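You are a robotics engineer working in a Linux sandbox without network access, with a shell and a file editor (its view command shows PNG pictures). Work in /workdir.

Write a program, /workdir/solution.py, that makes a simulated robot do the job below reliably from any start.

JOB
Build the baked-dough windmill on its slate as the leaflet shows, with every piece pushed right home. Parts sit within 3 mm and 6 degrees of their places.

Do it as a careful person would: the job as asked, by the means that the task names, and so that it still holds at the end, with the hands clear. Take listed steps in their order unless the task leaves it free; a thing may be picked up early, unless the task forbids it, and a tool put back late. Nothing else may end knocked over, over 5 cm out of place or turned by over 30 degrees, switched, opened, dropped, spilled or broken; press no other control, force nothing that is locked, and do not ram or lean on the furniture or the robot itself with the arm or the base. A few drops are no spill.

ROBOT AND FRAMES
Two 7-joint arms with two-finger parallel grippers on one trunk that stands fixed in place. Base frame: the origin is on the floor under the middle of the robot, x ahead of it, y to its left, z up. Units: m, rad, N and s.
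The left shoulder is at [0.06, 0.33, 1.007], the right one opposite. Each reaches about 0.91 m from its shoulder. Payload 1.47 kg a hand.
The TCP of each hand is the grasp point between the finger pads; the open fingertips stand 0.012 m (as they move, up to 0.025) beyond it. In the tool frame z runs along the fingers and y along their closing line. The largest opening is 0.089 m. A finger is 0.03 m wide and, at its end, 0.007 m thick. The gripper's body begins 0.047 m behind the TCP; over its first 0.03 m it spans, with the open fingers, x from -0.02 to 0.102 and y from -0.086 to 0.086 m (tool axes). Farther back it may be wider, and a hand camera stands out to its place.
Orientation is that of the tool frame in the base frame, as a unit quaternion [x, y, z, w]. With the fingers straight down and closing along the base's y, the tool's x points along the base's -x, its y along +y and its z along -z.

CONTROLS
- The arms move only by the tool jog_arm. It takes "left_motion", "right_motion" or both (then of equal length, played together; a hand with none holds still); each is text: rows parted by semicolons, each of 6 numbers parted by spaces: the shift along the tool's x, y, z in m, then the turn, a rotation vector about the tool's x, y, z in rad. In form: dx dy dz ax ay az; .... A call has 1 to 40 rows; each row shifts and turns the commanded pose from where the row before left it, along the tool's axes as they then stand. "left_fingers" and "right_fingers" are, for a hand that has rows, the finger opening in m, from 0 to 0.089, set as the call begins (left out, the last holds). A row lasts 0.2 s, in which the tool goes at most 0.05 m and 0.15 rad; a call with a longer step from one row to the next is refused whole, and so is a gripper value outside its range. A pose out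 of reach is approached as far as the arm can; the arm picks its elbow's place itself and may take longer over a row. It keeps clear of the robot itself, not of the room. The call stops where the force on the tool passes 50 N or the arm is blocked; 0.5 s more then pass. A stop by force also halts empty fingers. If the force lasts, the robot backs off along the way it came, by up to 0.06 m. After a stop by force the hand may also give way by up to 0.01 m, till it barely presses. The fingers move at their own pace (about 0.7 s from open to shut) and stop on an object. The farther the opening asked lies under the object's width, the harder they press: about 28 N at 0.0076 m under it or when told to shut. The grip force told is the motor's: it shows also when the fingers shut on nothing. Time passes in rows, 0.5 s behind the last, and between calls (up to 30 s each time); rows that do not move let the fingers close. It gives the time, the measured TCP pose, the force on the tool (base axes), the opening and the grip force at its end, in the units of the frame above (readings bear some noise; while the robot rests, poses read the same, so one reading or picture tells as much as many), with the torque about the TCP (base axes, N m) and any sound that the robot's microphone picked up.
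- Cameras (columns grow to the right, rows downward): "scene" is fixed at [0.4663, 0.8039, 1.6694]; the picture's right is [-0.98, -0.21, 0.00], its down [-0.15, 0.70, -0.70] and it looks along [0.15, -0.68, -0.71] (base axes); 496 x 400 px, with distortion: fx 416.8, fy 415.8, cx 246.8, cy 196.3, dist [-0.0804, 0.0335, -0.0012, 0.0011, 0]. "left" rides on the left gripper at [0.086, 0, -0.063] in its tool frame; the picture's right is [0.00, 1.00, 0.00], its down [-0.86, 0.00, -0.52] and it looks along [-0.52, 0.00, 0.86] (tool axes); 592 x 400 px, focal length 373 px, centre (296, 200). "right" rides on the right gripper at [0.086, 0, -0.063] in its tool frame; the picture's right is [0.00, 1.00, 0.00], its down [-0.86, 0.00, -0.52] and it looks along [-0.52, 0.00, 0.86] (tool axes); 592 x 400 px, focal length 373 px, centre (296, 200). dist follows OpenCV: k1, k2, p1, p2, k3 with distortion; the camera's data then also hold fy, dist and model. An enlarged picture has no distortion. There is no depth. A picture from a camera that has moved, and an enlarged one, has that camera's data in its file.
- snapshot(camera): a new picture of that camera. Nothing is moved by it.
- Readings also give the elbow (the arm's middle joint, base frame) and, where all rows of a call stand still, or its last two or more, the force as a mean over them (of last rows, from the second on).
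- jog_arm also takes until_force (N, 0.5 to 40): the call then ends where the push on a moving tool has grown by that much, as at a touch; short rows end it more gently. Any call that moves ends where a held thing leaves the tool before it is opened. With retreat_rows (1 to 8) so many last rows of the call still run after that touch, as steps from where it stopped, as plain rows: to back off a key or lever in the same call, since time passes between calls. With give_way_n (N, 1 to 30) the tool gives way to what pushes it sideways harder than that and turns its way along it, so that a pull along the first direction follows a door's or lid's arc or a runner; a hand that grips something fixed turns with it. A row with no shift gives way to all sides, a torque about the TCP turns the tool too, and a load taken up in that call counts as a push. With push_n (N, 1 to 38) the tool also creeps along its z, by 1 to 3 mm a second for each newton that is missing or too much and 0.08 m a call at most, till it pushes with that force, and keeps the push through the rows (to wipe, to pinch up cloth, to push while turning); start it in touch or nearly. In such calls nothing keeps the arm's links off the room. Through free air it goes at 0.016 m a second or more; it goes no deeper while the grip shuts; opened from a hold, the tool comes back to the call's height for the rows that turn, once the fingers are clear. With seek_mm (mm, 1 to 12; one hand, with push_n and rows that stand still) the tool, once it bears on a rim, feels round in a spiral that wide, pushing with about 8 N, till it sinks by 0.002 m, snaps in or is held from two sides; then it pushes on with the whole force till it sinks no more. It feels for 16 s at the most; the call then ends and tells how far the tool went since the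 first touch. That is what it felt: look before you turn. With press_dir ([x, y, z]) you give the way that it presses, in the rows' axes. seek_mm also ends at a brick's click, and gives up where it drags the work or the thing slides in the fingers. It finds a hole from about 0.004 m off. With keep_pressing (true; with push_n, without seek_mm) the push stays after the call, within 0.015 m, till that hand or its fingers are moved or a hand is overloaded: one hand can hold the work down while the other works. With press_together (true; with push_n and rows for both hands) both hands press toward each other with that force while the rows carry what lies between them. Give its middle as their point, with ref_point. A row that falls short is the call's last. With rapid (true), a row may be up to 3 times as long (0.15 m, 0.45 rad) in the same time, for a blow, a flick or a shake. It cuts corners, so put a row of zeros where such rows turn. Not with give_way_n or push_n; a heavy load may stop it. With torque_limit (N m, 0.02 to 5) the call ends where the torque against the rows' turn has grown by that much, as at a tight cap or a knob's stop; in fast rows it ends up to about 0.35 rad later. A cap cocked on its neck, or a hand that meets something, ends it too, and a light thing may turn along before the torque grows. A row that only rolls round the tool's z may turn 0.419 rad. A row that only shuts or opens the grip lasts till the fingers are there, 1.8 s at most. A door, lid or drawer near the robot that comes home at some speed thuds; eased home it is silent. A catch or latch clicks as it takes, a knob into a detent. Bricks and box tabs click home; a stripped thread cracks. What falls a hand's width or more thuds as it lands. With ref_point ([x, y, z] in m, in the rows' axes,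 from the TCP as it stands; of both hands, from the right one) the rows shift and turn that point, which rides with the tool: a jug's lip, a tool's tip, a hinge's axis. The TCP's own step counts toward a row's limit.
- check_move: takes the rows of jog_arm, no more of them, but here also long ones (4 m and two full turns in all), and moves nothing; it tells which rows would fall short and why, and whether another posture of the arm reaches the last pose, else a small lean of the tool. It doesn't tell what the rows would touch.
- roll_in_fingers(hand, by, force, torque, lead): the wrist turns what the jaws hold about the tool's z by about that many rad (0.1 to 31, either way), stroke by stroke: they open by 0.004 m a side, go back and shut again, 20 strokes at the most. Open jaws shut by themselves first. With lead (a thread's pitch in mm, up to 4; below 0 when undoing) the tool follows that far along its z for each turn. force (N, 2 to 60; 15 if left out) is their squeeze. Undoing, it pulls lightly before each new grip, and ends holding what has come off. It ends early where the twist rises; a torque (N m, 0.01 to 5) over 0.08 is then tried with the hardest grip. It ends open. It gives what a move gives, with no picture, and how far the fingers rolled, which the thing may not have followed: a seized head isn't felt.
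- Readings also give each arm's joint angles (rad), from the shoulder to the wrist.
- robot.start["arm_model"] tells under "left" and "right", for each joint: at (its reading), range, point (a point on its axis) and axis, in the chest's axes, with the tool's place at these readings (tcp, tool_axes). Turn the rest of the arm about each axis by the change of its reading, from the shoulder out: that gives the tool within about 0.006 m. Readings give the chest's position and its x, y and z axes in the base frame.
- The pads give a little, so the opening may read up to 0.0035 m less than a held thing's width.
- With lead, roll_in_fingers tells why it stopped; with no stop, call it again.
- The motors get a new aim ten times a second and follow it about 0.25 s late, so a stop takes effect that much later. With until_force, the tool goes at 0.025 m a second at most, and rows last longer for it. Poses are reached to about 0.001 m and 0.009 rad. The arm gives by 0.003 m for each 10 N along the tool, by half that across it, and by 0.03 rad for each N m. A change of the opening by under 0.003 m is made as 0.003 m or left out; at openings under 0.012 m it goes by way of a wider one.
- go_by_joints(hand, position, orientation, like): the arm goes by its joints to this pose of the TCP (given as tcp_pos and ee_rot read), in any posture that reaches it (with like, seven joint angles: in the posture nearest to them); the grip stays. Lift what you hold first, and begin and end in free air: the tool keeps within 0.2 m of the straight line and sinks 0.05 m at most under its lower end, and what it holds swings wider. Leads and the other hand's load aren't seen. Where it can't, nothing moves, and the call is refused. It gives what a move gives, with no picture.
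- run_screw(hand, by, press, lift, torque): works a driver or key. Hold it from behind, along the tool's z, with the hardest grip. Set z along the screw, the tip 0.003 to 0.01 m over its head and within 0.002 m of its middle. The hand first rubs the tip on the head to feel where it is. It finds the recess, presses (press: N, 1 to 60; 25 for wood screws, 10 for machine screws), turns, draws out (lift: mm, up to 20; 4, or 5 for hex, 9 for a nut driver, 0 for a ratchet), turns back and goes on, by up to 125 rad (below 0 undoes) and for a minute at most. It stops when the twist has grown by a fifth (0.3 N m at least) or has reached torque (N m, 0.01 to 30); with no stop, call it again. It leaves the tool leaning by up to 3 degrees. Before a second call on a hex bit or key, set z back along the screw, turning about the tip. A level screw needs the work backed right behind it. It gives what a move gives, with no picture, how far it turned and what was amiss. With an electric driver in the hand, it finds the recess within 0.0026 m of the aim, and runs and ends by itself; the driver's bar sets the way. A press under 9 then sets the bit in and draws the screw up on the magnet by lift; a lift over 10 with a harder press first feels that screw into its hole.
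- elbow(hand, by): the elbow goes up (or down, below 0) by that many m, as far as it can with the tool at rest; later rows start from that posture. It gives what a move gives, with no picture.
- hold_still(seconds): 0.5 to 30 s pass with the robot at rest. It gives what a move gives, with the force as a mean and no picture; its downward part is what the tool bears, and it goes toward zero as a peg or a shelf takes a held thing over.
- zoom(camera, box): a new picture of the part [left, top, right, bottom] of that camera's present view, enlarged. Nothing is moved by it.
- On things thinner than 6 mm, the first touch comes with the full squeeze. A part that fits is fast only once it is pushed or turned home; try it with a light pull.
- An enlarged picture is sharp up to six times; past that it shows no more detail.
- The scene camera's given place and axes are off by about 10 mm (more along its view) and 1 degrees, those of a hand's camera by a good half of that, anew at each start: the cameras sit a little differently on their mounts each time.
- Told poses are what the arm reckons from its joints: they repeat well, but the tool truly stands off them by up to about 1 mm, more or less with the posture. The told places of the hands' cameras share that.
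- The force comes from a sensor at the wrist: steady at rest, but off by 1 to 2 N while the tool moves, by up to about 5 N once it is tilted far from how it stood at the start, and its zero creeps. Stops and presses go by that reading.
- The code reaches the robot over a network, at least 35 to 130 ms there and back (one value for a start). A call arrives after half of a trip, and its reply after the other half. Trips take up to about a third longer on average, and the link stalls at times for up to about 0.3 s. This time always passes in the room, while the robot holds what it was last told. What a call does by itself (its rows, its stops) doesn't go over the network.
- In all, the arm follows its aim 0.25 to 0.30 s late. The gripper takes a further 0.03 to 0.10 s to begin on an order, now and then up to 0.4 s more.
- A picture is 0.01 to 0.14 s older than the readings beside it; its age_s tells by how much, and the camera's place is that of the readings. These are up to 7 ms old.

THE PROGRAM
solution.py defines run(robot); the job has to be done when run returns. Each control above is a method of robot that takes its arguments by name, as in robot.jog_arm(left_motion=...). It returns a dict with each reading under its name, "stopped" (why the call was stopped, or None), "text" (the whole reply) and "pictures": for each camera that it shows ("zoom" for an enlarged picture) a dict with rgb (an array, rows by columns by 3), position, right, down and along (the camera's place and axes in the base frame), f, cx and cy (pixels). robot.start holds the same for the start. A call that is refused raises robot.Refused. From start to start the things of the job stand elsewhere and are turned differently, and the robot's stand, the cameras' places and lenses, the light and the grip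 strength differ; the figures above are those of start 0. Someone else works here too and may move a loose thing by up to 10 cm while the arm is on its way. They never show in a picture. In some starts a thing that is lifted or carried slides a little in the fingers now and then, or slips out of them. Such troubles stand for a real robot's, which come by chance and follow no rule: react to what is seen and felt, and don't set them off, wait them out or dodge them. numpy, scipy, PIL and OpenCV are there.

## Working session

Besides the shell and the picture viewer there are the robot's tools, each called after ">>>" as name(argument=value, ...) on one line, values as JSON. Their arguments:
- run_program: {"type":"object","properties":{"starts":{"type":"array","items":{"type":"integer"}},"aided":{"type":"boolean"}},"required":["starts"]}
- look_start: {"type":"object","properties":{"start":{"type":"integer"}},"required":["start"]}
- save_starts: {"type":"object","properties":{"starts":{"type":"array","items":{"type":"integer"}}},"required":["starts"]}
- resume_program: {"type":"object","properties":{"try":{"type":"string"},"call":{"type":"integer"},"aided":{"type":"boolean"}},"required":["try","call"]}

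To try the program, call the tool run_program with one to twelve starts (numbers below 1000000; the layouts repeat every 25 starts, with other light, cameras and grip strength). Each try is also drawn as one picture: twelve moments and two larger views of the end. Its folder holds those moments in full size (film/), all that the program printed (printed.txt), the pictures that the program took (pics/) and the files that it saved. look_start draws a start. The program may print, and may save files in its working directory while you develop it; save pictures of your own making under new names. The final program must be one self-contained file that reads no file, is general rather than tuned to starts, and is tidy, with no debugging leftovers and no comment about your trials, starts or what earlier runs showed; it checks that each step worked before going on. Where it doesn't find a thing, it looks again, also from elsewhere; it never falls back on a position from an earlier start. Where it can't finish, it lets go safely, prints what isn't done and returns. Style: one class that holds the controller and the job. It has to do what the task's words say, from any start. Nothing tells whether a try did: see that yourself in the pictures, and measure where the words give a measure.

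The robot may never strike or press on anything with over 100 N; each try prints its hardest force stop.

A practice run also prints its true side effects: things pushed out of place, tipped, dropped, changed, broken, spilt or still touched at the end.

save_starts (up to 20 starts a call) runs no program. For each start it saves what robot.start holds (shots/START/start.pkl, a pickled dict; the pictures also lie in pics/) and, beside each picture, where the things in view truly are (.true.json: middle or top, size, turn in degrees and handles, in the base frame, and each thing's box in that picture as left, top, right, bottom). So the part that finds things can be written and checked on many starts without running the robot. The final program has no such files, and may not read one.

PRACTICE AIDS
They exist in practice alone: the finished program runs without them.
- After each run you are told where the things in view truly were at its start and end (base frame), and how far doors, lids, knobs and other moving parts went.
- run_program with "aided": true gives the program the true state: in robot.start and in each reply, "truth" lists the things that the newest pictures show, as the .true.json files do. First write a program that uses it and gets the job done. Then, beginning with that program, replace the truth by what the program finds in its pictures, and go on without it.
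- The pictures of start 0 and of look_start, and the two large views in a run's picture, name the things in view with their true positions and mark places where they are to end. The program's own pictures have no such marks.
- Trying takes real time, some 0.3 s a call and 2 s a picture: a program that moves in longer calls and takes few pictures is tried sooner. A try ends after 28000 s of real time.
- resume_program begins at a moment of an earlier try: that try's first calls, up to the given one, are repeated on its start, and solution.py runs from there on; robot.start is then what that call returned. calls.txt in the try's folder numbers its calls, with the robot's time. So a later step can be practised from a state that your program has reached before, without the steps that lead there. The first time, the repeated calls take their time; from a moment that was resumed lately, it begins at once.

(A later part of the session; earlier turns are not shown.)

View /workdir/dev/v.png

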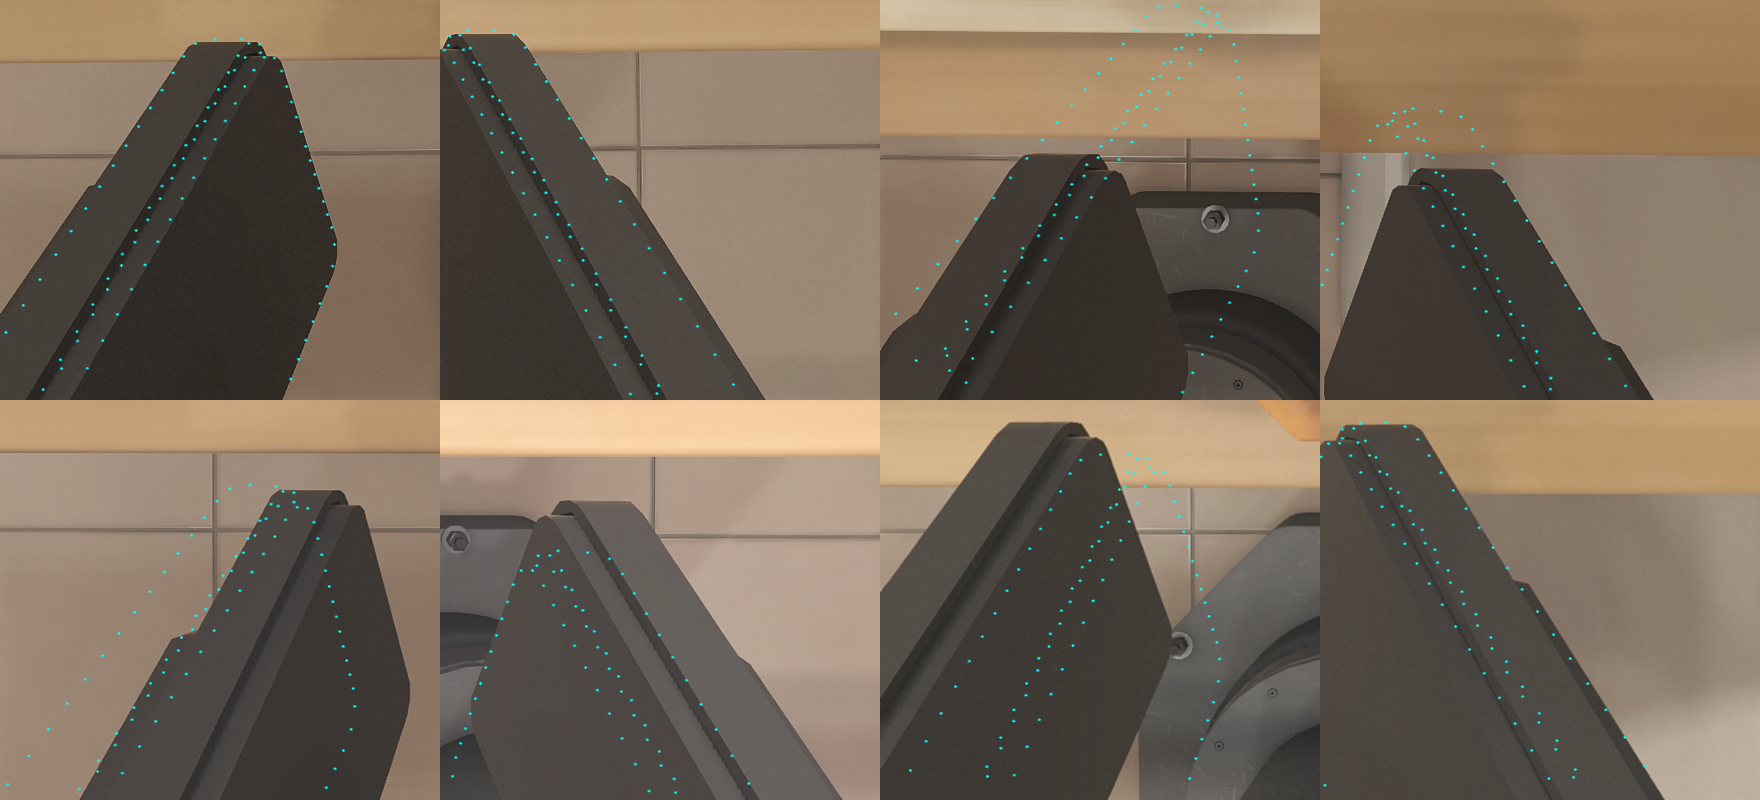

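```bash
cd /workdir; ls; ls src dev runs | head -150; cat build.sh
```

```text
build.sh
dev
pics
runs
shots
solution.py
src
start0
summ.py
dev:
base.py
basefit.py
c12_1.npy
c12_26.npy
cal.py
cal1_left.npy
cal1_right.npy
ctl.py
e1.py
e2.py
e3.py
e4.py
e5.py
kin.py
leaf.png
leaf_a.png
leaf_b.png
leaf_c.png
leaf_d.png
leaf_e.png
leaf_f.png
mosaic.py
mounts.pkl
qcal.py
show.py
sol.py
t.py
top.py
u.py
v.png

runs:
002_start1
004_start1
005_start1
006_start1
007_start1
008_start1
009_start1
010_start1
011_start0
011_start1
011_start12
011_start18
011_start19
011_start2
011_start21
011_start23
011_start4
011_start7
011_start8
011_start9
012_start1
012_start26
012_start51
013_start1
013_start101
013_start26
013_start51
013_start76
014_start1
014_start17
014_start7
015_start17
015_start7

src:
a_geom.py
b_arm.py
c_parts.py
d_sight.py
#!/bin/sh
cd /workdir && cat src/[a-f]_*.py > dev/sol.py && [ "$1" = go ] && cp dev/sol.py solution.py
exit 0
```

```bash
cd /workdir; cat src/a_geom.py src/b_arm.py
```

```text
"""Builds the baked-dough windmill on its slate, in the order of the leaflet."""
from functools import lru_cache
from itertools import product
from types import SimpleNamespace

import cv2
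import numpy as np
from scipy.spatial import ConvexHull
from scipy.spatial.transform import Rotation

MM = 0.001
DEG = np.pi / 180
X, Y, Z = np.eye(3)


# ---------------------------------------------------------------- poses

def pose(place=(0, 0, 0), turn=(0, 0, 0)):
    """4 x 4 poses from places and rotation vectors."""
    place, turn = np.broadcast_arrays(np.asarray(place, float), np.asarray(turn, float))
    out = np.tile(np.eye(4), (*place.shape[:-1], 1, 1))
    out[..., :3, :3] = Rotation.from_rotvec(turn.reshape(-1, 3).copy()).as_matrix().reshape(*place.shape, 3)
    out[..., :3, 3] = place
    return out


def framed(place, x, y, z):
    """A pose from its place and its three axes."""
    return pose(place, Rotation.from_matrix(np.column_stack([x, y, z])).as_rotvec())


def at_mm(x, y, z):
    return pose(np.array([x, y, z]) * MM)


def spin(axis, degrees):
    return pose(turn=np.multiply.outer(np.radians(degrees), axis))


def shifted(frame, by):
    return pose(by) @ frame


def inv(frame):
    out = frame.copy()
    out[..., :3, :3] = frame[..., :3, :3].swapaxes(-1, -2)
    out[..., :3, 3] = -np.einsum('...ij,...j->...i', out[..., :3, :3], frame[..., :3, 3])
    return out


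def apply(frame, points):
    return np.asarray(points) @ frame[..., :3, :3].swapaxes(-1, -2) + (frame[..., None, :3, 3] if frame.ndim > 2 else frame[:3, 3])


def length(vectors):
    return np.linalg.norm(vectors, axis=-1)


def unit(vectors):
    return vectors / np.maximum(length(vectors), 1e-12)[..., None]


def turn_of(frame):
    return Rotation.from_matrix(frame[..., :3, :3]).as_rotvec()


def nudged(frame, about, change):
    """Poses shifted and turned about a point by six numbers each."""
    return pose(about + change[..., :3], change[..., 3:]) @ pose(-about) @ frame


def upright(up):
    """The least turn that brings a direction to the vertical."""
    axis = np.cross(up, Z)
    return pose(turn=(unit(axis) if length(axis) > 1e-6 else X) * np.arccos(np.clip(up[2], -1, 1)))


def directions(count):
    """Evenly spread unit vectors."""
    z = 1 - (2 * np.arange(count) + 1) / count
    angles = np.arange(count) * np.pi * (3 - np.sqrt(5))
    return np.column_stack([np.sqrt(1 - z * z) * np.cos(angles), np.sqrt(1 - z * z) * np.sin(angles), z])


# ---------------------------------------------------------------- shapes (given in mm)

def solid(corners, colour=None, ragged=False):
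    """A convex body with its face planes and edges; a ragged one has no clean outline."""
    hull = ConvexHull(np.asarray(corners, float) * MM)
    edges = []
    for i, (face, beside) in enumerate(zip(hull.simplices, hull.neighbors)):
        for k, j in enumerate(beside):
            one, other = hull.equations[i, :3], hull.equations[j, :3]
            if j > i and one @ other < 0.9999 and not ragged:
                edges.append((*hull.points[np.delete(face, k)], one, other))
    planes = hull.equations[np.unique(hull.equations.round(5), axis=0, return_index=True)[1]]
    return SimpleNamespace(corners=hull.points[hull.vertices], planes=planes, edges=edges, colour=colour,
                           faces=hull.points[hull.simplices], normals=hull.equations[:, :3])


def box(xs, ys, zs):
    """The corners of a box; a single number is a width about zero."""
    return np.array(list(product(*[(-s / 2, s / 2) if np.isscalar(s) else s for s in (xs, ys, zs)])), float)


def block(xs, ys, zs, colour=None):
    return solid(box(xs, ys, zs), colour)


def ring(radius, z, sides, centre=(0, 0)):
    """A circle, or a square or octagon that measures radius from its middle to its sides."""
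    angles = (np.arange(sides) + 0.5) * 2 * np.pi / sides
    reach = radius / np.cos(np.pi / sides) if sides <= 8 else radius
    return np.column_stack([centre[0] + reach * np.cos(angles), centre[1] + reach * np.sin(angles), np.full(sides, z)])


def turned(profile, colour=None, sides=24, centre=(0, 0), ragged=False):
    """A convex body about the z axis, from (radius, z) pairs."""
    return solid(np.vstack([ring(r, z, sides, centre) for r, z in profile]), colour, ragged)


def slab(outline, axis, span, colour=None, ragged=False):
    """A convex outline drawn out along an axis."""
    return solid(np.vstack([np.insert(np.asarray(outline, float), axis, s, axis=1) for s in span]), colour, ragged)


def gap_to(body, points):
    """How far points lie outside a convex body, at the least (below zero: inside)."""
    return (points @ body.planes[:, :3].T + body.planes[:, 3]).max(axis=-1)


def inside(solids, holes, points):
    filled = np.any([gap_to(s, points) < 0 for s in solids], axis=0)
    return filled & ~np.any([gap_to(h, points) < 0 for h in holes], axis=0) if holes else filled


def along_edge(a, b, spacing):
    count = max(1, round(length(b - a) / spacing))
    return [(*(a + (b - a) * (i + 0.5) / count), *unit(b - a)) for i in range(count)]


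def shape(solids, holes=(), lines=(), spacing=2.0):
    """Solids less holes, with points along all edges and over the skin; lines are painted loops."""
    rows = np.array([(*sample, *one, *other, one @ other < 0.5) for body in (*solids, *holes)
                     for a, b, one, other in body.edges for sample in along_edge(a, b, spacing * MM)])
    angles = (np.arange(16) + 0.37) * np.pi / 8
    round_edge = np.cos(angles)[:, None] * rows[:, None, 6:9] + np.sin(angles)[:, None] * np.cross(rows[:, 3:6], rows[:, 6:9])[:, None]
    filled = inside(solids, holes, rows[:, None, :3] + 0.2 * MM * round_edge).sum(axis=1)
    rows = rows[(filled > 0) & np.where(rows[:, 12] > 0, (filled < 16) & (filled != 8), filled <= 8)]
    painted = [(*sample, *np.zeros(6), 1) for loop in lines for a, b in zip(loop * MM, np.roll(loop, 1, axis=0) * MM)
               for sample in along_edge(a, b, spacing * MM)]
    rows = np.vstack([rows, *painted])
    random = np.random.default_rng(0)
    skin, normals, colours = [], [], []
    for body in solids:
        areas = length(np.cross(*(body.faces[:, 1:] - body.faces[:, :1]).swapaxes(0, 1))) / 2
        picks = random.choice(len(areas), int(areas.sum() / (2 * spacing * MM) ** 2) + 4, p=areas / areas.sum())
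        points = np.einsum('ni,nij->nj', random.dirichlet(np.ones(3), len(picks)), body.faces[picks])
        outward = body.normals[picks]
        bare = ~inside(solids, holes, points + 0.2 * MM * outward) & inside(solids, holes, points - 0.2 * MM * outward)
        skin.append(points[bare])
        normals.append(outward[bare])
        colours += [body.colour] * bare.sum()
    corners = np.vstack([s.corners for s in solids])
    middle = (corners.min(axis=0) + corners.max(axis=0)) / 2
    return SimpleNamespace(solids=list(solids), holes=list(holes), points=rows[:, :3], along=rows[:, 3:6], one=rows[:, 6:9],
                           other=rows[:, 9:12], sharp=rows[:, 12] > 0, skin=np.vstack(skin), normals=np.vstack(normals),
                           colours=np.array(colours), corners=corners, middle=middle, radius=length(corners - middle).max(),
                           cloud=np.vstack([rows[::2, :3], *skin, corners]), aspects=None)


def crossing(body, points, rays, margin):
    """Where rays enter and leave a convex body."""
    slope = rays @ body.planes[:, :3].T
    at = -(points @ body.planes[:, :3].T + body.planes[:, 3] - margin) / np.where(np.abs(slope) < 1e-9, 1e-9, slope)
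    return np.where(slope <= -1e-9, at, -np.inf).max(axis=1), np.where(slope > -1e-9, at, np.inf).min(axis=1)


def hides(form, points, eye, margin=-0.05 * MM):
    """Which points the shape hides from the eye; all in the shape's own frame."""
    hidden = np.zeros(len(points), bool)
    rays = unit(eye - points)
    near = length(np.cross(form.middle - points, rays)) < form.radius + abs(margin)
    points, rays = points[near], rays[near]
    if len(points):
        gaps = [crossing(h, points, rays, 0.1 * MM) for h in form.holes]
        for body in form.solids:
            first, last = crossing(body, points, rays, margin)
            first, last = np.maximum(first, 0.2 * MM), np.minimum(last, length(eye - points))
            met = last > first
            for begin, end in gaps:
                met &= ~((begin <= first) & (end >= last))
            hidden[near] |= met
    return hidden


# ---------------------------------------------------------------- arm

def arm_model(start, hand):
    told = start['arm_model'][hand]
    chest = framed(start['chest position'], *start['chest axes'])
    arm = SimpleNamespace(at=np.array(told['at']), limits=np.array(told['range']), points=apply(chest, told['point']),
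                          axes=unit(np.array(told['axis']) @ chest[:3, :3].T), tool=chest @ framed(told['tcp'], *told['tool_axes']))
    tool, points, axes = (part[0] for part in forward(arm, np.zeros((1, 7))))
    arm.at, arm.tool, arm.points, arm.axes = np.zeros(7), tool, points, axes
    arm.shoulder, arm.sense = points[1], np.sign(axes.sum(axis=1))
    return arm


def forward(arm, angles):
    """Tool poses, joint places and joint axes for rows of joint angles."""
    frames = np.tile(np.eye(4), (len(angles), 1, 1))
    points, axes = [], []
    for point, axis, change in zip(arm.points, arm.axes, (angles - arm.at).T):
        points.append(frames[:, :3, :3] @ point + frames[:, :3, 3])
        axes.append(frames[:, :3, :3] @ axis)
        step = np.tile(np.eye(4), (len(angles), 1, 1))
        step[:, :3, :3] = Rotation.from_rotvec(change[:, None] * axis).as_matrix()
        step[:, :3, 3] = point - step[:, :3, :3] @ point
        frames = frames @ step
    return frames @ arm.tool, np.stack(points, axis=1), np.stack(axes, axis=1)


def posture(arm, tools):
    """Elbow-up joint angles for tool poses, and the room (m) that each leaves to full stretch."""
    upper, fore = arm.points[3] - arm.shoulder, arm.points[5] - arm.points[3]
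    hand = arm.tool[:3, 3] - arm.points[5]
    long_upper, long_fore = np.linalg.norm(upper), np.linalg.norm(fore)
    along = tools[:, :3, 2]
    foot = tools[:, :3, 3] - hand[2] * along - arm.shoulder
    inward = -foot
    for _ in range(12):
        wrist = foot - hand[0] * unit(inward - along * (inward * along).sum(axis=1, keepdims=True))
        far = np.linalg.norm(wrist, axis=1)
        swing = np.arctan2(wrist[:, 1], wrist[:, 0])
        span = np.clip(far, 0.1, long_upper + long_fore - 1e-6)
        bend = np.arccos((span ** 2 - long_upper ** 2 - long_fore ** 2) / (2 * long_upper * long_fore))
        lean = np.arccos(wrist[:, 2] / far) - np.arctan2(long_fore * np.sin(bend), long_upper + long_fore * np.cos(bend))
        pitch = lean + bend - np.arctan2(fore[0], fore[2])
        forearm = Rotation.from_euler('ZY', np.column_stack([swing, pitch])).as_matrix()
        inward = -forearm[:, :, 2]
    rest = forearm.swapaxes(1, 2) @ tools[:, :3, :3] @ arm.tool[:3, :3].T
    roll = np.arctan2(rest[:, 1, 2], rest[:, 0, 2])
    flex = np.arccos(np.clip(rest[:, 2, 2], -1, 1))
    twist = np.arctan2(rest[:, 2, 1], -rest[:, 2, 0])
    lean = lean - np.arctan2(upper[0], upper[2])
    angles = np.column_stack([swing, lean, 0 * lean, pitch - lean, roll, flex, twist]) * arm.sense
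    return angles, long_upper + long_fore - far


def miss(tools, goals):
    return np.concatenate([goals[:, :3, 3] - tools[:, :3, 3], turn_of(goals[:, :3, :3] @ tools[:, :3, :3].swapaxes(1, 2))], axis=1)


def follow(arm, angles, goals):
    """One least-motion step of the joints toward the goals, as the arm itself makes it."""
    tools, points, axes = forward(arm, angles)
    rates = np.concatenate([np.cross(axes, tools[:, None, :3, 3] - points), axes], axis=2)
    pull = np.linalg.solve(rates.swapaxes(1, 2) @ rates + 1e-5 * np.eye(6), miss(tools, goals)[..., None])
    return angles + (rates @ pull)[..., 0]


def at_ease(arm, angles, goals):
    """Whether postures meet their goals well within the limits and clear of the arm's own foot."""
    tools, points, _ = forward(arm, angles)
    error = miss(tools, goals)
    wrist = points[:, 5] - arm.shoulder
    return ((np.linalg.norm(error[:, :3], axis=1) < 0.004) & (np.linalg.norm(error[:, 3:], axis=1) < 0.02)
            & np.all((angles > arm.limits[:, 0] + 0.12) & (angles < arm.limits[:, 1] - 0.12), axis=1)
            & (angles[:, 3] < 2.75) & (angles[:, 5] > 0.15) & (angles[:, 5] < 2.7)
            & (np.linalg.norm(wrist[:, :2], axis=1) > np.where(wrist[:, 2] < 0.1, 0.2, 0.14)))
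```

```bash
cd /workdir; cat src/c_parts.py src/d_sight.py; cat dev/u.py dev/t.py
```

```text
# ---------------------------------------------------------------- the kit
# Every piece is drawn as it is mounted: z points away from its seat, y to the back of the mill.

TABLE = 0.74
HOLE = 10.5


def tab(colour):
    return solid(np.vstack([box(30, 8, (0, -6.5)), box(27, 6, (-9, -9))]), colour)


def slot(x, y, z=0, across=False):
    wide, deep = (4.6, 15.6) if across else (15.6, 4.6)
    return block((x - wide, x + wide), (y - deep, y + deep), (z - HOLE, z))


def bore(x, y, radius, z=0, depth=HOLE):
    return turned([(radius, z - depth), (radius, z)], centre=(x, y))


def rounded(wide, deep, radius):
    arc = ring(radius, 0, 24)[:, :2]
    return arc + np.sign(arc) * (np.array([wide, deep]) / 2 - radius)


def wall(wide, patches):
    return shape([block(wide, 8, (0, 52), 'brown'), tab('brown')] + [slab(p, 1, (-4.4, 4.4), 'dark') for p in patches])


def window(x):
    return [(x - 7, 20), (x + 7, 20), (x - 7, 36), (x + 7, 36)]


def fence():
    pickets = [slab([(x - 3.8, 0), (x + 3.8, 0), (x - 3.8, 29), (x + 3.8, 29), (x, 34)], 1, (-3.7, 3.7), 'gold')
               for x in np.arange(-25, 26, 12.5)]
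    return shape([block(62, 8, (0, 7), 'gold'), block(62, 6, (18, 24), 'gold'), tab('gold')] + pickets)


def storey(foot, top, socket, peg, colour):
    return shape([turned([(foot / 2, 0), (top / 2, 31)], colour, 8), block(peg, peg, (31, 41), colour)],
                 [block(socket + 1.2, socket + 1.2, (0, 11))])


def roof():
    dome = turned([(28, 0), (28, 30), (21, 42), (10, 48)], 'dark', 8)
    fan = slab(ring(18, 0, 16, (62, 30))[:, :2], 0, (-4, 4), 'orange', ragged=True)
    return shape([dome, block(10, (28, 52), (7, 22), 'dark'), fan],
                 [block(23.2, 23.2, (0, 11)), block(11.2, (-28, 14), (16.4, 27.6)), bore(0, 0, 4.6, 48, 15)],
                 [np.array([(x, -28.3, 22 + z) for x, z in [(-7.7, -7.7), (7.7, -7.7), (7.7, 7.7), (-7.7, 7.7)]])])


def sail(colour):
    solids, holes = [turned([(16, 0), (16, 10)], colour, 32), block(196, 8, (1.5, 8.5), colour)], [block(11.2, 11.2, (0, 10))]
    for s in (-1, 1):
        solids.append(block((31.5 * s, 97.5 * s), (0, 29 * s), (2.5, 7.5), colour))
        holes += [block((s * x, s * (x + 8.8)), (s * y, s * (y + 8.8)), (2.5, 7.5)) for x in 35.3 + 12.4 * np.arange(5) for y in (4.1, 16.5)]
    return shape(solids, holes)


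def piece(form, folds, grips, flips=False, sunk=None):
    """A kind of piece: its shape, the turns that leave it alike, where it may be held, how deep its foot goes into a hole."""
    alike = spin(Z, np.arange(folds) * 360 / folds)
    if flips:
        alike = np.vstack([alike, alike @ pose(form.middle) @ spin(X, 180) @ pose(-form.middle)])
    return SimpleNamespace(form=form, folds=folds, alike=alike, grips=grips, sunk=sunk)


def grip(axis, xs, ys, zs, worth=0.0, turns=(0,)):
    """Two opposite faces of a box that the pads may press, closing along an axis."""
    return [SimpleNamespace(axis=axis, corners=box(xs, ys, zs) * MM, worth=worth, turn=spin(Z, t)) for t in turns]


def kit():
    door = [(-12, 2), (12, 2)] + [(12 * np.cos(a), 28 + 12 * np.sin(a)) for a in np.linspace(0, np.pi, 9)]
    base = shape([slab(rounded(236, 176, 16), 2, (-12, 0), 'brown'), block(250, 190, (-22, -12), 'slate')],
                 [slot(0, y) for y in (61, -11, -25)] + [slot(x, 25, across=True) for x in (-36, 36)]
                 + [slot(x, -70) for x in (-72, 72)] + [bore(-90, 30, 9.6), bore(90, 58, 15.6), bore(90, -2, 15.6)], spacing=3)
    rack = shape([block(220, 210, (-14, 0), 'wood')], [slot(*xy) for xy in RACK_SLOTS] + [bore(*xyr) for xyr in RACK_BORES], spacing=4)
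    step = shape([block(36, (-12, 8), (0, 7), 'gold'), block(36, (-2, 8), (7, 14), 'gold'), tab('gold')], spacing=1.5)
    sack = shape([turned([(13, 0), (15, 3), (15, 22), (13, 27), (5.5, 35)], 'flour'), turned([(7, 33.5), (7, 36)], 'dark', 16),
                  turned([(5, 36), (9, 43)], 'flour', 16)], spacing=1.5)
    sheaf = shape([turned([(9, 0), (9, 30)], 'brown'), turned([(10.5, 30), (10.5, 33)], 'dark'), turned([(9, 33), (15, 55)], 'brown'),
                   turned([(16, 55), (19.5, 62), (20, 70), (12, 73)], 'gold', 16, ragged=True)], spacing=1.5)
    finial = shape([turned([(4, 0), (4, 14)], 'gold', 16), turned([(4, 14), (8.5, 18.5), (8.5, 26), (7, 30), (2, 36)], 'gold')], spacing=1)
    deck = shape([turned([(28, -9), (31, -5), (31, 0)], 'gold', 4), turned([(60, 0), (60, 9)], 'gold', 8), block(36, 36, (9, 18), 'gold')],
                 lines=[ring(r, 9.2, 8) for r in (55, 57.5)], spacing=2.5)
    axle = shape([block(10, 10, (-40, 52), 'orange'), block(18, 18, (0, 12), 'brown')], spacing=1.5)
    cap = shape([turned([(13, 0), (13, 10)], 'brown', 32)], [block(11.2, 11.2, (0, 10))], spacing=1)
    wide_wall = grip(1, 60, 8, (0, 52)) + grip(0, 80, 6, (0, 52), 0.3)
    hub = grip(1, 1, 32, (0, 10), turns=(0,)) + grip(1, 1, 32, (0, 10), -0.2, turns=(-30, -15, 15, 30))
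    return {
        'base': piece(base, 1, []),
        'rack': piece(rack, 1, []),
        'two-window wall': piece(wall(80, [window(-18), window(18)]), 2, wide_wall, sunk=0),
        'door wall': piece(wall(80, [door]), 2, wide_wall, sunk=0),
        'one-window wall': piece(wall(63, [window(0)]), 2, grip(1, 50, 8, (0, 52)) + grip(0, 63, 6, (0, 52)), sunk=0),
        'flour sack': piece(sack, 24, grip(1, 1, 30, (3, 23))),
        'doorstep': piece(step, 1, grip(0, 36, (-10, 8), (0, 12)) + grip(1, 34, (-12, 8), (0, 7), -0.3), sunk=0),
        'wheat sheaf': piece(sheaf, 24, grip(1, 1, 39.5, (59, 71)) + grip(1, 1, 18, (2, 29)), sunk=HOLE),
        'picket fence': piece(fence(), 2, grip(1, 50, 7.5, (0, 30)) + grip(0, 62, 6, (0, 24)), sunk=0),
        'gallery deck': piece(deck, 4, grip(1, 34, 36, (9, 17)) + grip(1, 56, 62, (-5, 0), -1.0)),
        'large storey': piece(storey(72, 65, 36, 30, 'brown'), 4, grip(1, 28, 30, (31, 40)) + grip(1, 26, 69, (2, 28), -1.0)),
        'medium storey': piece(storey(64, 57, 30, 25, 'orange'), 4, grip(1, 23, 25, (31, 40)) + grip(1, 23, 61, (2, 28), -1.0)),
        'small storey': piece(storey(56, 48, 25, 22, 'brown'), 4, grip(1, 20, 22, (31, 40)) + grip(1, 20, 53, (2, 28), -1.0)),
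        'roof': piece(roof(), 1, grip(0, 56, 23, (0, 30))),
        'finial': piece(finial, 24, grip(1, 1, 17, (18, 27)), sunk=HOLE),
        'axle': piece(axle, 4, grip(1, 16, 18, (0, 12)), flips=True),
        'dark sail': piece(sail('dark'), 2, hub),
        'light sail': piece(sail('gold'), 2, hub),
        'hub cap': piece(cap, 4, grip(1, 1, 26, (0, 10), turns=range(0, 90, 15)), flips=True),
    }


RACK_SLOTS = [(-55, y) for y in (-78, -26, 26, 78)] + [(55, y) for y in (-80, -26, 26)]
RACK_BORES = [(26, 78, 4.6), (82, 78, 9.6)]


# ---------------------------------------------------------------- gripper

CAMERA = framed([0.086, 0, -0.063], Y, [-0.8566, 0, -0.516], [-0.516, 0, 0.8566])


def tip(opening):
    """How far the fingertips stand beyond the TCP."""
    return np.sqrt(0.055 ** 2 - (0.035465 - (0.0887 - opening) / 2) ** 2) - 0.030039


def finger_solids(opening):
    inner, end = opening / 2 / MM, tip(opening) / MM
    solids = []
    for s in (-1, 1):
        for ys, half, front in (((0, 1.7), 15, end - 1.2), ((1.7, 6.5), 15.6, end)):
            outline = [(-half, end - 40), (half, end - 40)] + [(side * (half - 3 + 3 * np.cos(a)), front - 3 + 3 * np.sin(a))
                                                                for side in (-1, 1) for a in np.linspace(0, np.pi / 2, 3)]
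            solids.append(slab(outline, 1, [s * (inner + y) for y in ys]))
        solids.append(solid(box(16, (s * inner, s * (inner + 14)), (end - 44, end - 8)), ragged=True))
    return solids


@lru_cache(maxsize=None)
def fingers(opening):
    return shape(finger_solids(opening))


@lru_cache(maxsize=None)
def gripper(millimetres):
    """The whole hand, for keeping clear of things."""
    inner, end = millimetres / 2, tip(millimetres * MM) / MM
    links = [solid(np.vstack([box(28, (s * (inner + 1), s * (inner + 20)), (end - 43, end - 44)), box(28, (s * 14, s * (53 + 0.75 * inner)), (-60, -46)),
                              box(28, (s * (inner + 1), s * (53 + 0.75 * inner)), (-40, -40))])) for s in (-1, 1)]
    body = solid(np.vstack([box(50, 104, (-47, -75)), box(76, 104, (-110, -150))]))
    return shape(finger_solids(millimetres * MM) + links + [body, block((-55, -25), 60, (-130, -70)), block((25, 112), 50, (-95, -47)),
                                                            turned([(47, -150), (47, -290)], sides=12)], spacing=5)


# ---------------------------------------------------------------- pictures

def view_of(picture, hand, opening, mounts):
    """A hand camera's picture; mounts holds how each camera truly sits."""
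    told = framed(picture['position'], picture['right'], picture['down'], picture['along'])
    image = cv2.GaussianBlur(np.asarray(picture['rgb'], np.float32), (0, 0), 0.8)
    return SimpleNamespace(hand=hand, told=told, tool=told @ inv(CAMERA), mounts=mounts, opening=opening, image=image, focal=picture['f'],
                           centre=np.array([picture['cx'], picture['cy']]) - 0.5, size=np.array(image.shape[1::-1]), maps=None, held=[])


def camera(view):
    return view.told @ view.mounts[view.hand]


def pixels(view, points):
    """Where points in the camera's frame appear."""
    return view.centre + view.focal * points[..., :2] / np.maximum(points[..., 2:], 1e-3)


def in_picture(view, spots, border=4):
    return np.all((spots > border) & (spots < view.size - 1 - border), axis=-1)


def sampled(image, spots):
    flat = spots.reshape(-1, spots.shape[-2], 2).astype(np.float32)
    return cv2.remap(image, flat[..., 0], flat[..., 1], cv2.INTER_LINEAR, borderMode=cv2.BORDER_REPLICATE).reshape(*spots.shape[:-1], -1)


def outline(form, eye):
    """The edge samples of a shape that an eye in the shape's frame sees."""
    rays = eye - form.points
    index = np.flatnonzero(form.sharp | ((rays * form.one).sum(axis=1) * (rays * form.other).sum(axis=1) < 0))
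    return index[~hides(form, form.points[index], eye)]


def unhidden(view, points, others):
    """Which points of the room the picture shows, past the fingers and other things."""
    eye = camera(view)
    seen = in_picture(view, pixels(view, apply(inv(eye), points)))
    for form, frame, margin in others:
        back = inv(frame)
        seen[seen] = ~hides(form, apply(back, points[seen]), apply(back, eye[:3, 3]), margin)
    return seen


def sighting(view, form, frame, others):
    """The edge points of a thing that a picture should show, with their directions."""
    index = outline(form, apply(np.linalg.inv(frame), camera(view)[:3, 3]))
    index = index[unhidden(view, apply(frame, form.points[index]), others)]
    return SimpleNamespace(view=view, points=form.points[index], along=form.along[index])


def projected(view, points, along):
    """Pixels and unit normals of edge points in the camera's frame."""
    spots = pixels(view, points)
    ahead = unit(pixels(view, points + 0.1 * MM * along) - spots)
    return spots, np.stack([-ahead[..., 1], ahead[..., 0]], axis=-1)


def nearest_edges(view, spots, normals, reach):
    """How far across each spot the picture has an edge, in pixels, and how clear that edge is (0 to 1)."""
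    steps = np.arange(-np.ceil(reach) - 1, np.ceil(reach) + 1.1, 0.5)
    line = spots[:, None] + steps[:, None] * normals[:, None]
    profile = sum(sampled(view.image, line + k * (normals[:, None, ::-1] * [1, -1])) for k in (-1.5, 0, 1.5)) / 3
    slope = length(profile[:, 2:] - profile[:, :-2]) / (profile[:, 1:-1].mean(axis=2) + 30)
    clarity = slope ** 2 / (slope ** 2 + 0.06 ** 2)
    peaks = (slope[:, 1:-1] >= slope[:, 2:]) & (slope[:, 1:-1] > slope[:, :-2])
    merit = peaks * np.sqrt(np.minimum(slope[:, 1:-1], 0.3)) * np.exp(-(steps[2:-2] / reach) ** 2)
    row, best = np.arange(len(spots)), merit.argmax(axis=1) + 1
    before, at, after = (slope[row, best + k] for k in (-1, 0, 1))
    return steps[best + 1] + np.clip(0.25 * (before - after) / np.minimum(before - 2 * at + after, -1e-6), -0.5, 0.5), clarity[row, best] * peaks.any(axis=1)


def adjust(sightings, placing, spread, reaches):
    """Fits numbers, expected within spread of zero, so that placing(numbers) lays each sighting on its picture's edges."""
    numbers = np.zeros(len(spread))
    firmness = np.diag(1 / spread ** 2)
    for reach in reaches:
        frames = placing(numbers)
        trials = [placing(numbers + 1e-6 * one) for one in np.eye(len(spread))]
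        rates, errors, weights = [np.zeros((0, len(spread)))], [[]], [[]]
        for i, seen in enumerate(sightings):
            if len(seen.points):
                spots, normals = projected(seen.view, apply(frames[i], seen.points), seen.along @ frames[i][:3, :3].T)
                offsets, clarity = nearest_edges(seen.view, spots, normals, reach)
                moved = pixels(seen.view, apply(np.array([t[i] for t in trials]), seen.points))
                rates.append(((moved - spots) * normals).sum(axis=2).T / 1e-6)
                errors.append(offsets)
                weights.append(clarity * min(1, 60 / len(spots)) / 0.6 ** 2)
        rates, errors, weights = np.vstack(rates), np.concatenate(errors), np.concatenate(weights)
        step = np.zeros(len(spread))
        for _ in range(4):
            trust = weights / (1 + ((errors - rates @ step) / (0.35 * reach)) ** 2)
            firmness = (rates.T * trust) @ rates + np.diag(1 / spread ** 2)
            step = np.linalg.solve(firmness, (rates.T * trust) @ errors - numbers / spread ** 2)
        numbers = numbers + step
    return numbers, np.linalg.inv(firmness)


def agreement(sightings, frames):
    """How well edges that should show do show (0 to 1), and how many should."""
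    marks = [[]]
    for seen, frame in zip(sightings, frames):
        if len(seen.points):
            offsets, clarity = nearest_edges(seen.view, *projected(seen.view, apply(frame, seen.points), seen.along @ frame[:3, :3].T), 1.5)
            marks.append(clarity * np.exp(-(offsets / 1.3) ** 2))
    marks = np.concatenate(marks)
    return marks.sum() / (len(marks) + 5), len(marks)
import sys,pickle,time; sys.path.insert(0,'dev')
from sol import *
def load(f,mounts,hand=None):
    p=pickle.load(open(f,'rb')); h=hand or p['hand']; v=view_of(p,h,p['now'][h+'_opening'],mounts); v.rgb=p['rgb']; return v
def draw(v,items,scale=2,crop=None,gamma=0.75):
    im=cv2.resize((255*(v.rgb/255.)**gamma).astype(np.uint8),None,fx=scale,fy=scale,interpolation=cv2.INTER_CUBIC); allp=[]
    for form,frame,others in items:
        s=sighting(v,form,frame,others)
        if not len(s.points): continue
        uv=pixels(v,apply(inv(camera(v))@frame,s.points)); allp.append(uv)
        for u in uv: cv2.circle(im,tuple(np.round(((u+.5)*scale-.5)*16).astype(int)),12,(0,255,255),-1,cv2.LINE_AA,4)
    if crop and allp:
        c=(np.vstack(allp).min(0)+np.vstack(allp).max(0))/2*scale; im=cv2.getRectSubPix(im,crop,tuple(map(float,c)))
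    elif crop: im=np.zeros((crop[1],crop[0],3),np.uint8)
    return im
def sheet(ims,cols,name='dev/v.png'):
    ims=list(ims)+[np.zeros_like(ims[0])]*(-len(ims)%cols)
    cv2.imwrite(name,np.vstack([np.hstack(ims[i:i+cols]) for i in range(0,len(ims),cols)])[...,::-1])
STARTS=[0,1,2,4,7,8,9,12,18,19,21,23]
def truth(st): return pickle.load(open(f'runs/011_start{st}/truth.pkl','rb'))
def basepose(st):
    b=[t for t in truth(st) if t['name']=='windmill base'][0]; return pose(np.array(b['centre'])+[0,0,.011],[0,0,b['yaw']*DEG])
from u import *
t=time.time(); K=kit(); print(time.time()-t,{k:(len(p.form.points),len(p.form.skin)) for k,p in K.items()})
def calibrate(views,B,fviews,useF=True):
    h=views[0].hand; M=views[0].mounts; base=K['base'].form
    for reaches,sp in (((16,12,8,6),1),((5,3,2,2),1),((2,1.5,1.5),1)):
        M0=M[h]
        S=[sighting(v,base,B,[(gripper(round(v.opening/MM)),v.tool,3*MM)]) for v in views]
        F=[sighting(v,fingers(round(v.opening,4)),v.tool,[]) for v in fviews]
        def placing(x):
            m=inv(M0@pose(x[:3],x[3:6])); b=nudged(B,B[:3,3],x[6:12])
            return [m@inv(v.told@pose(e[:3],e[3:]))@b for v,e in zip(views,x[12:].reshape(-1,6))]+[m@inv(CAMERA)]*len(F)
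        spread=np.concatenate([[8*MM]*3,[15e-3]*3,[10*MM,10*MM,1*MM,1e-3,1e-3,.05],np.tile([.4*MM]*3+[1e-3]*3,len(views))])
        x,C=adjust(S+F,placing,spread,reaches); M[h]=M0@pose(x[:3],x[3:6]); B=nudged(B,B[:3,3],x[6:12])
    fr=placing(x)
    return B,agreement(S,fr[:len(S)])[0],agreement(F,fr[len(S):])[0],np.sqrt(np.diag(C))[:6]*1000
out={}; ims=[]
for st in STARTS:
    M={'left':np.eye(4),'right':np.eye(4)}
    for h in M:
        V=[load(f'runs/011_start{st}/cal_{h}{i}.pkl',M) for i in range(3) if __import__('os').path.exists(f'runs/011_start{st}/cal_{h}{i}.pkl')]
        B0=basepose(st); t=time.time(); B,a,f,sd=calibrate(V,B0,V)
        print(st,h,len(V),(M[h][:3,3]*1000).round(1),(turn_of(M[h])*1000).round(1),'B',((B-B0)[:3,3]*1000).round(1),round(a,2),round(f,2),sd.round(2),round(time.time()-t,1))
        if st in (0,18): 
            for k in (0,1): z=load(f'runs/011_start{st}/fin_{h}{k}.pkl',M); ims.append(draw(z,[(fingers(round(z.opening,4)),z.tool,[])],1)[:400,:440] if k==0 else draw(z,[(fingers(round(z.opening,4)),z.tool,[])],1)[:400,-440:])
    out[st]=M
pickle.dump(out,open('dev/mounts.pkl','wb')); sheet([cv2.resize(i,(440,400)) for i in ims],4)
```

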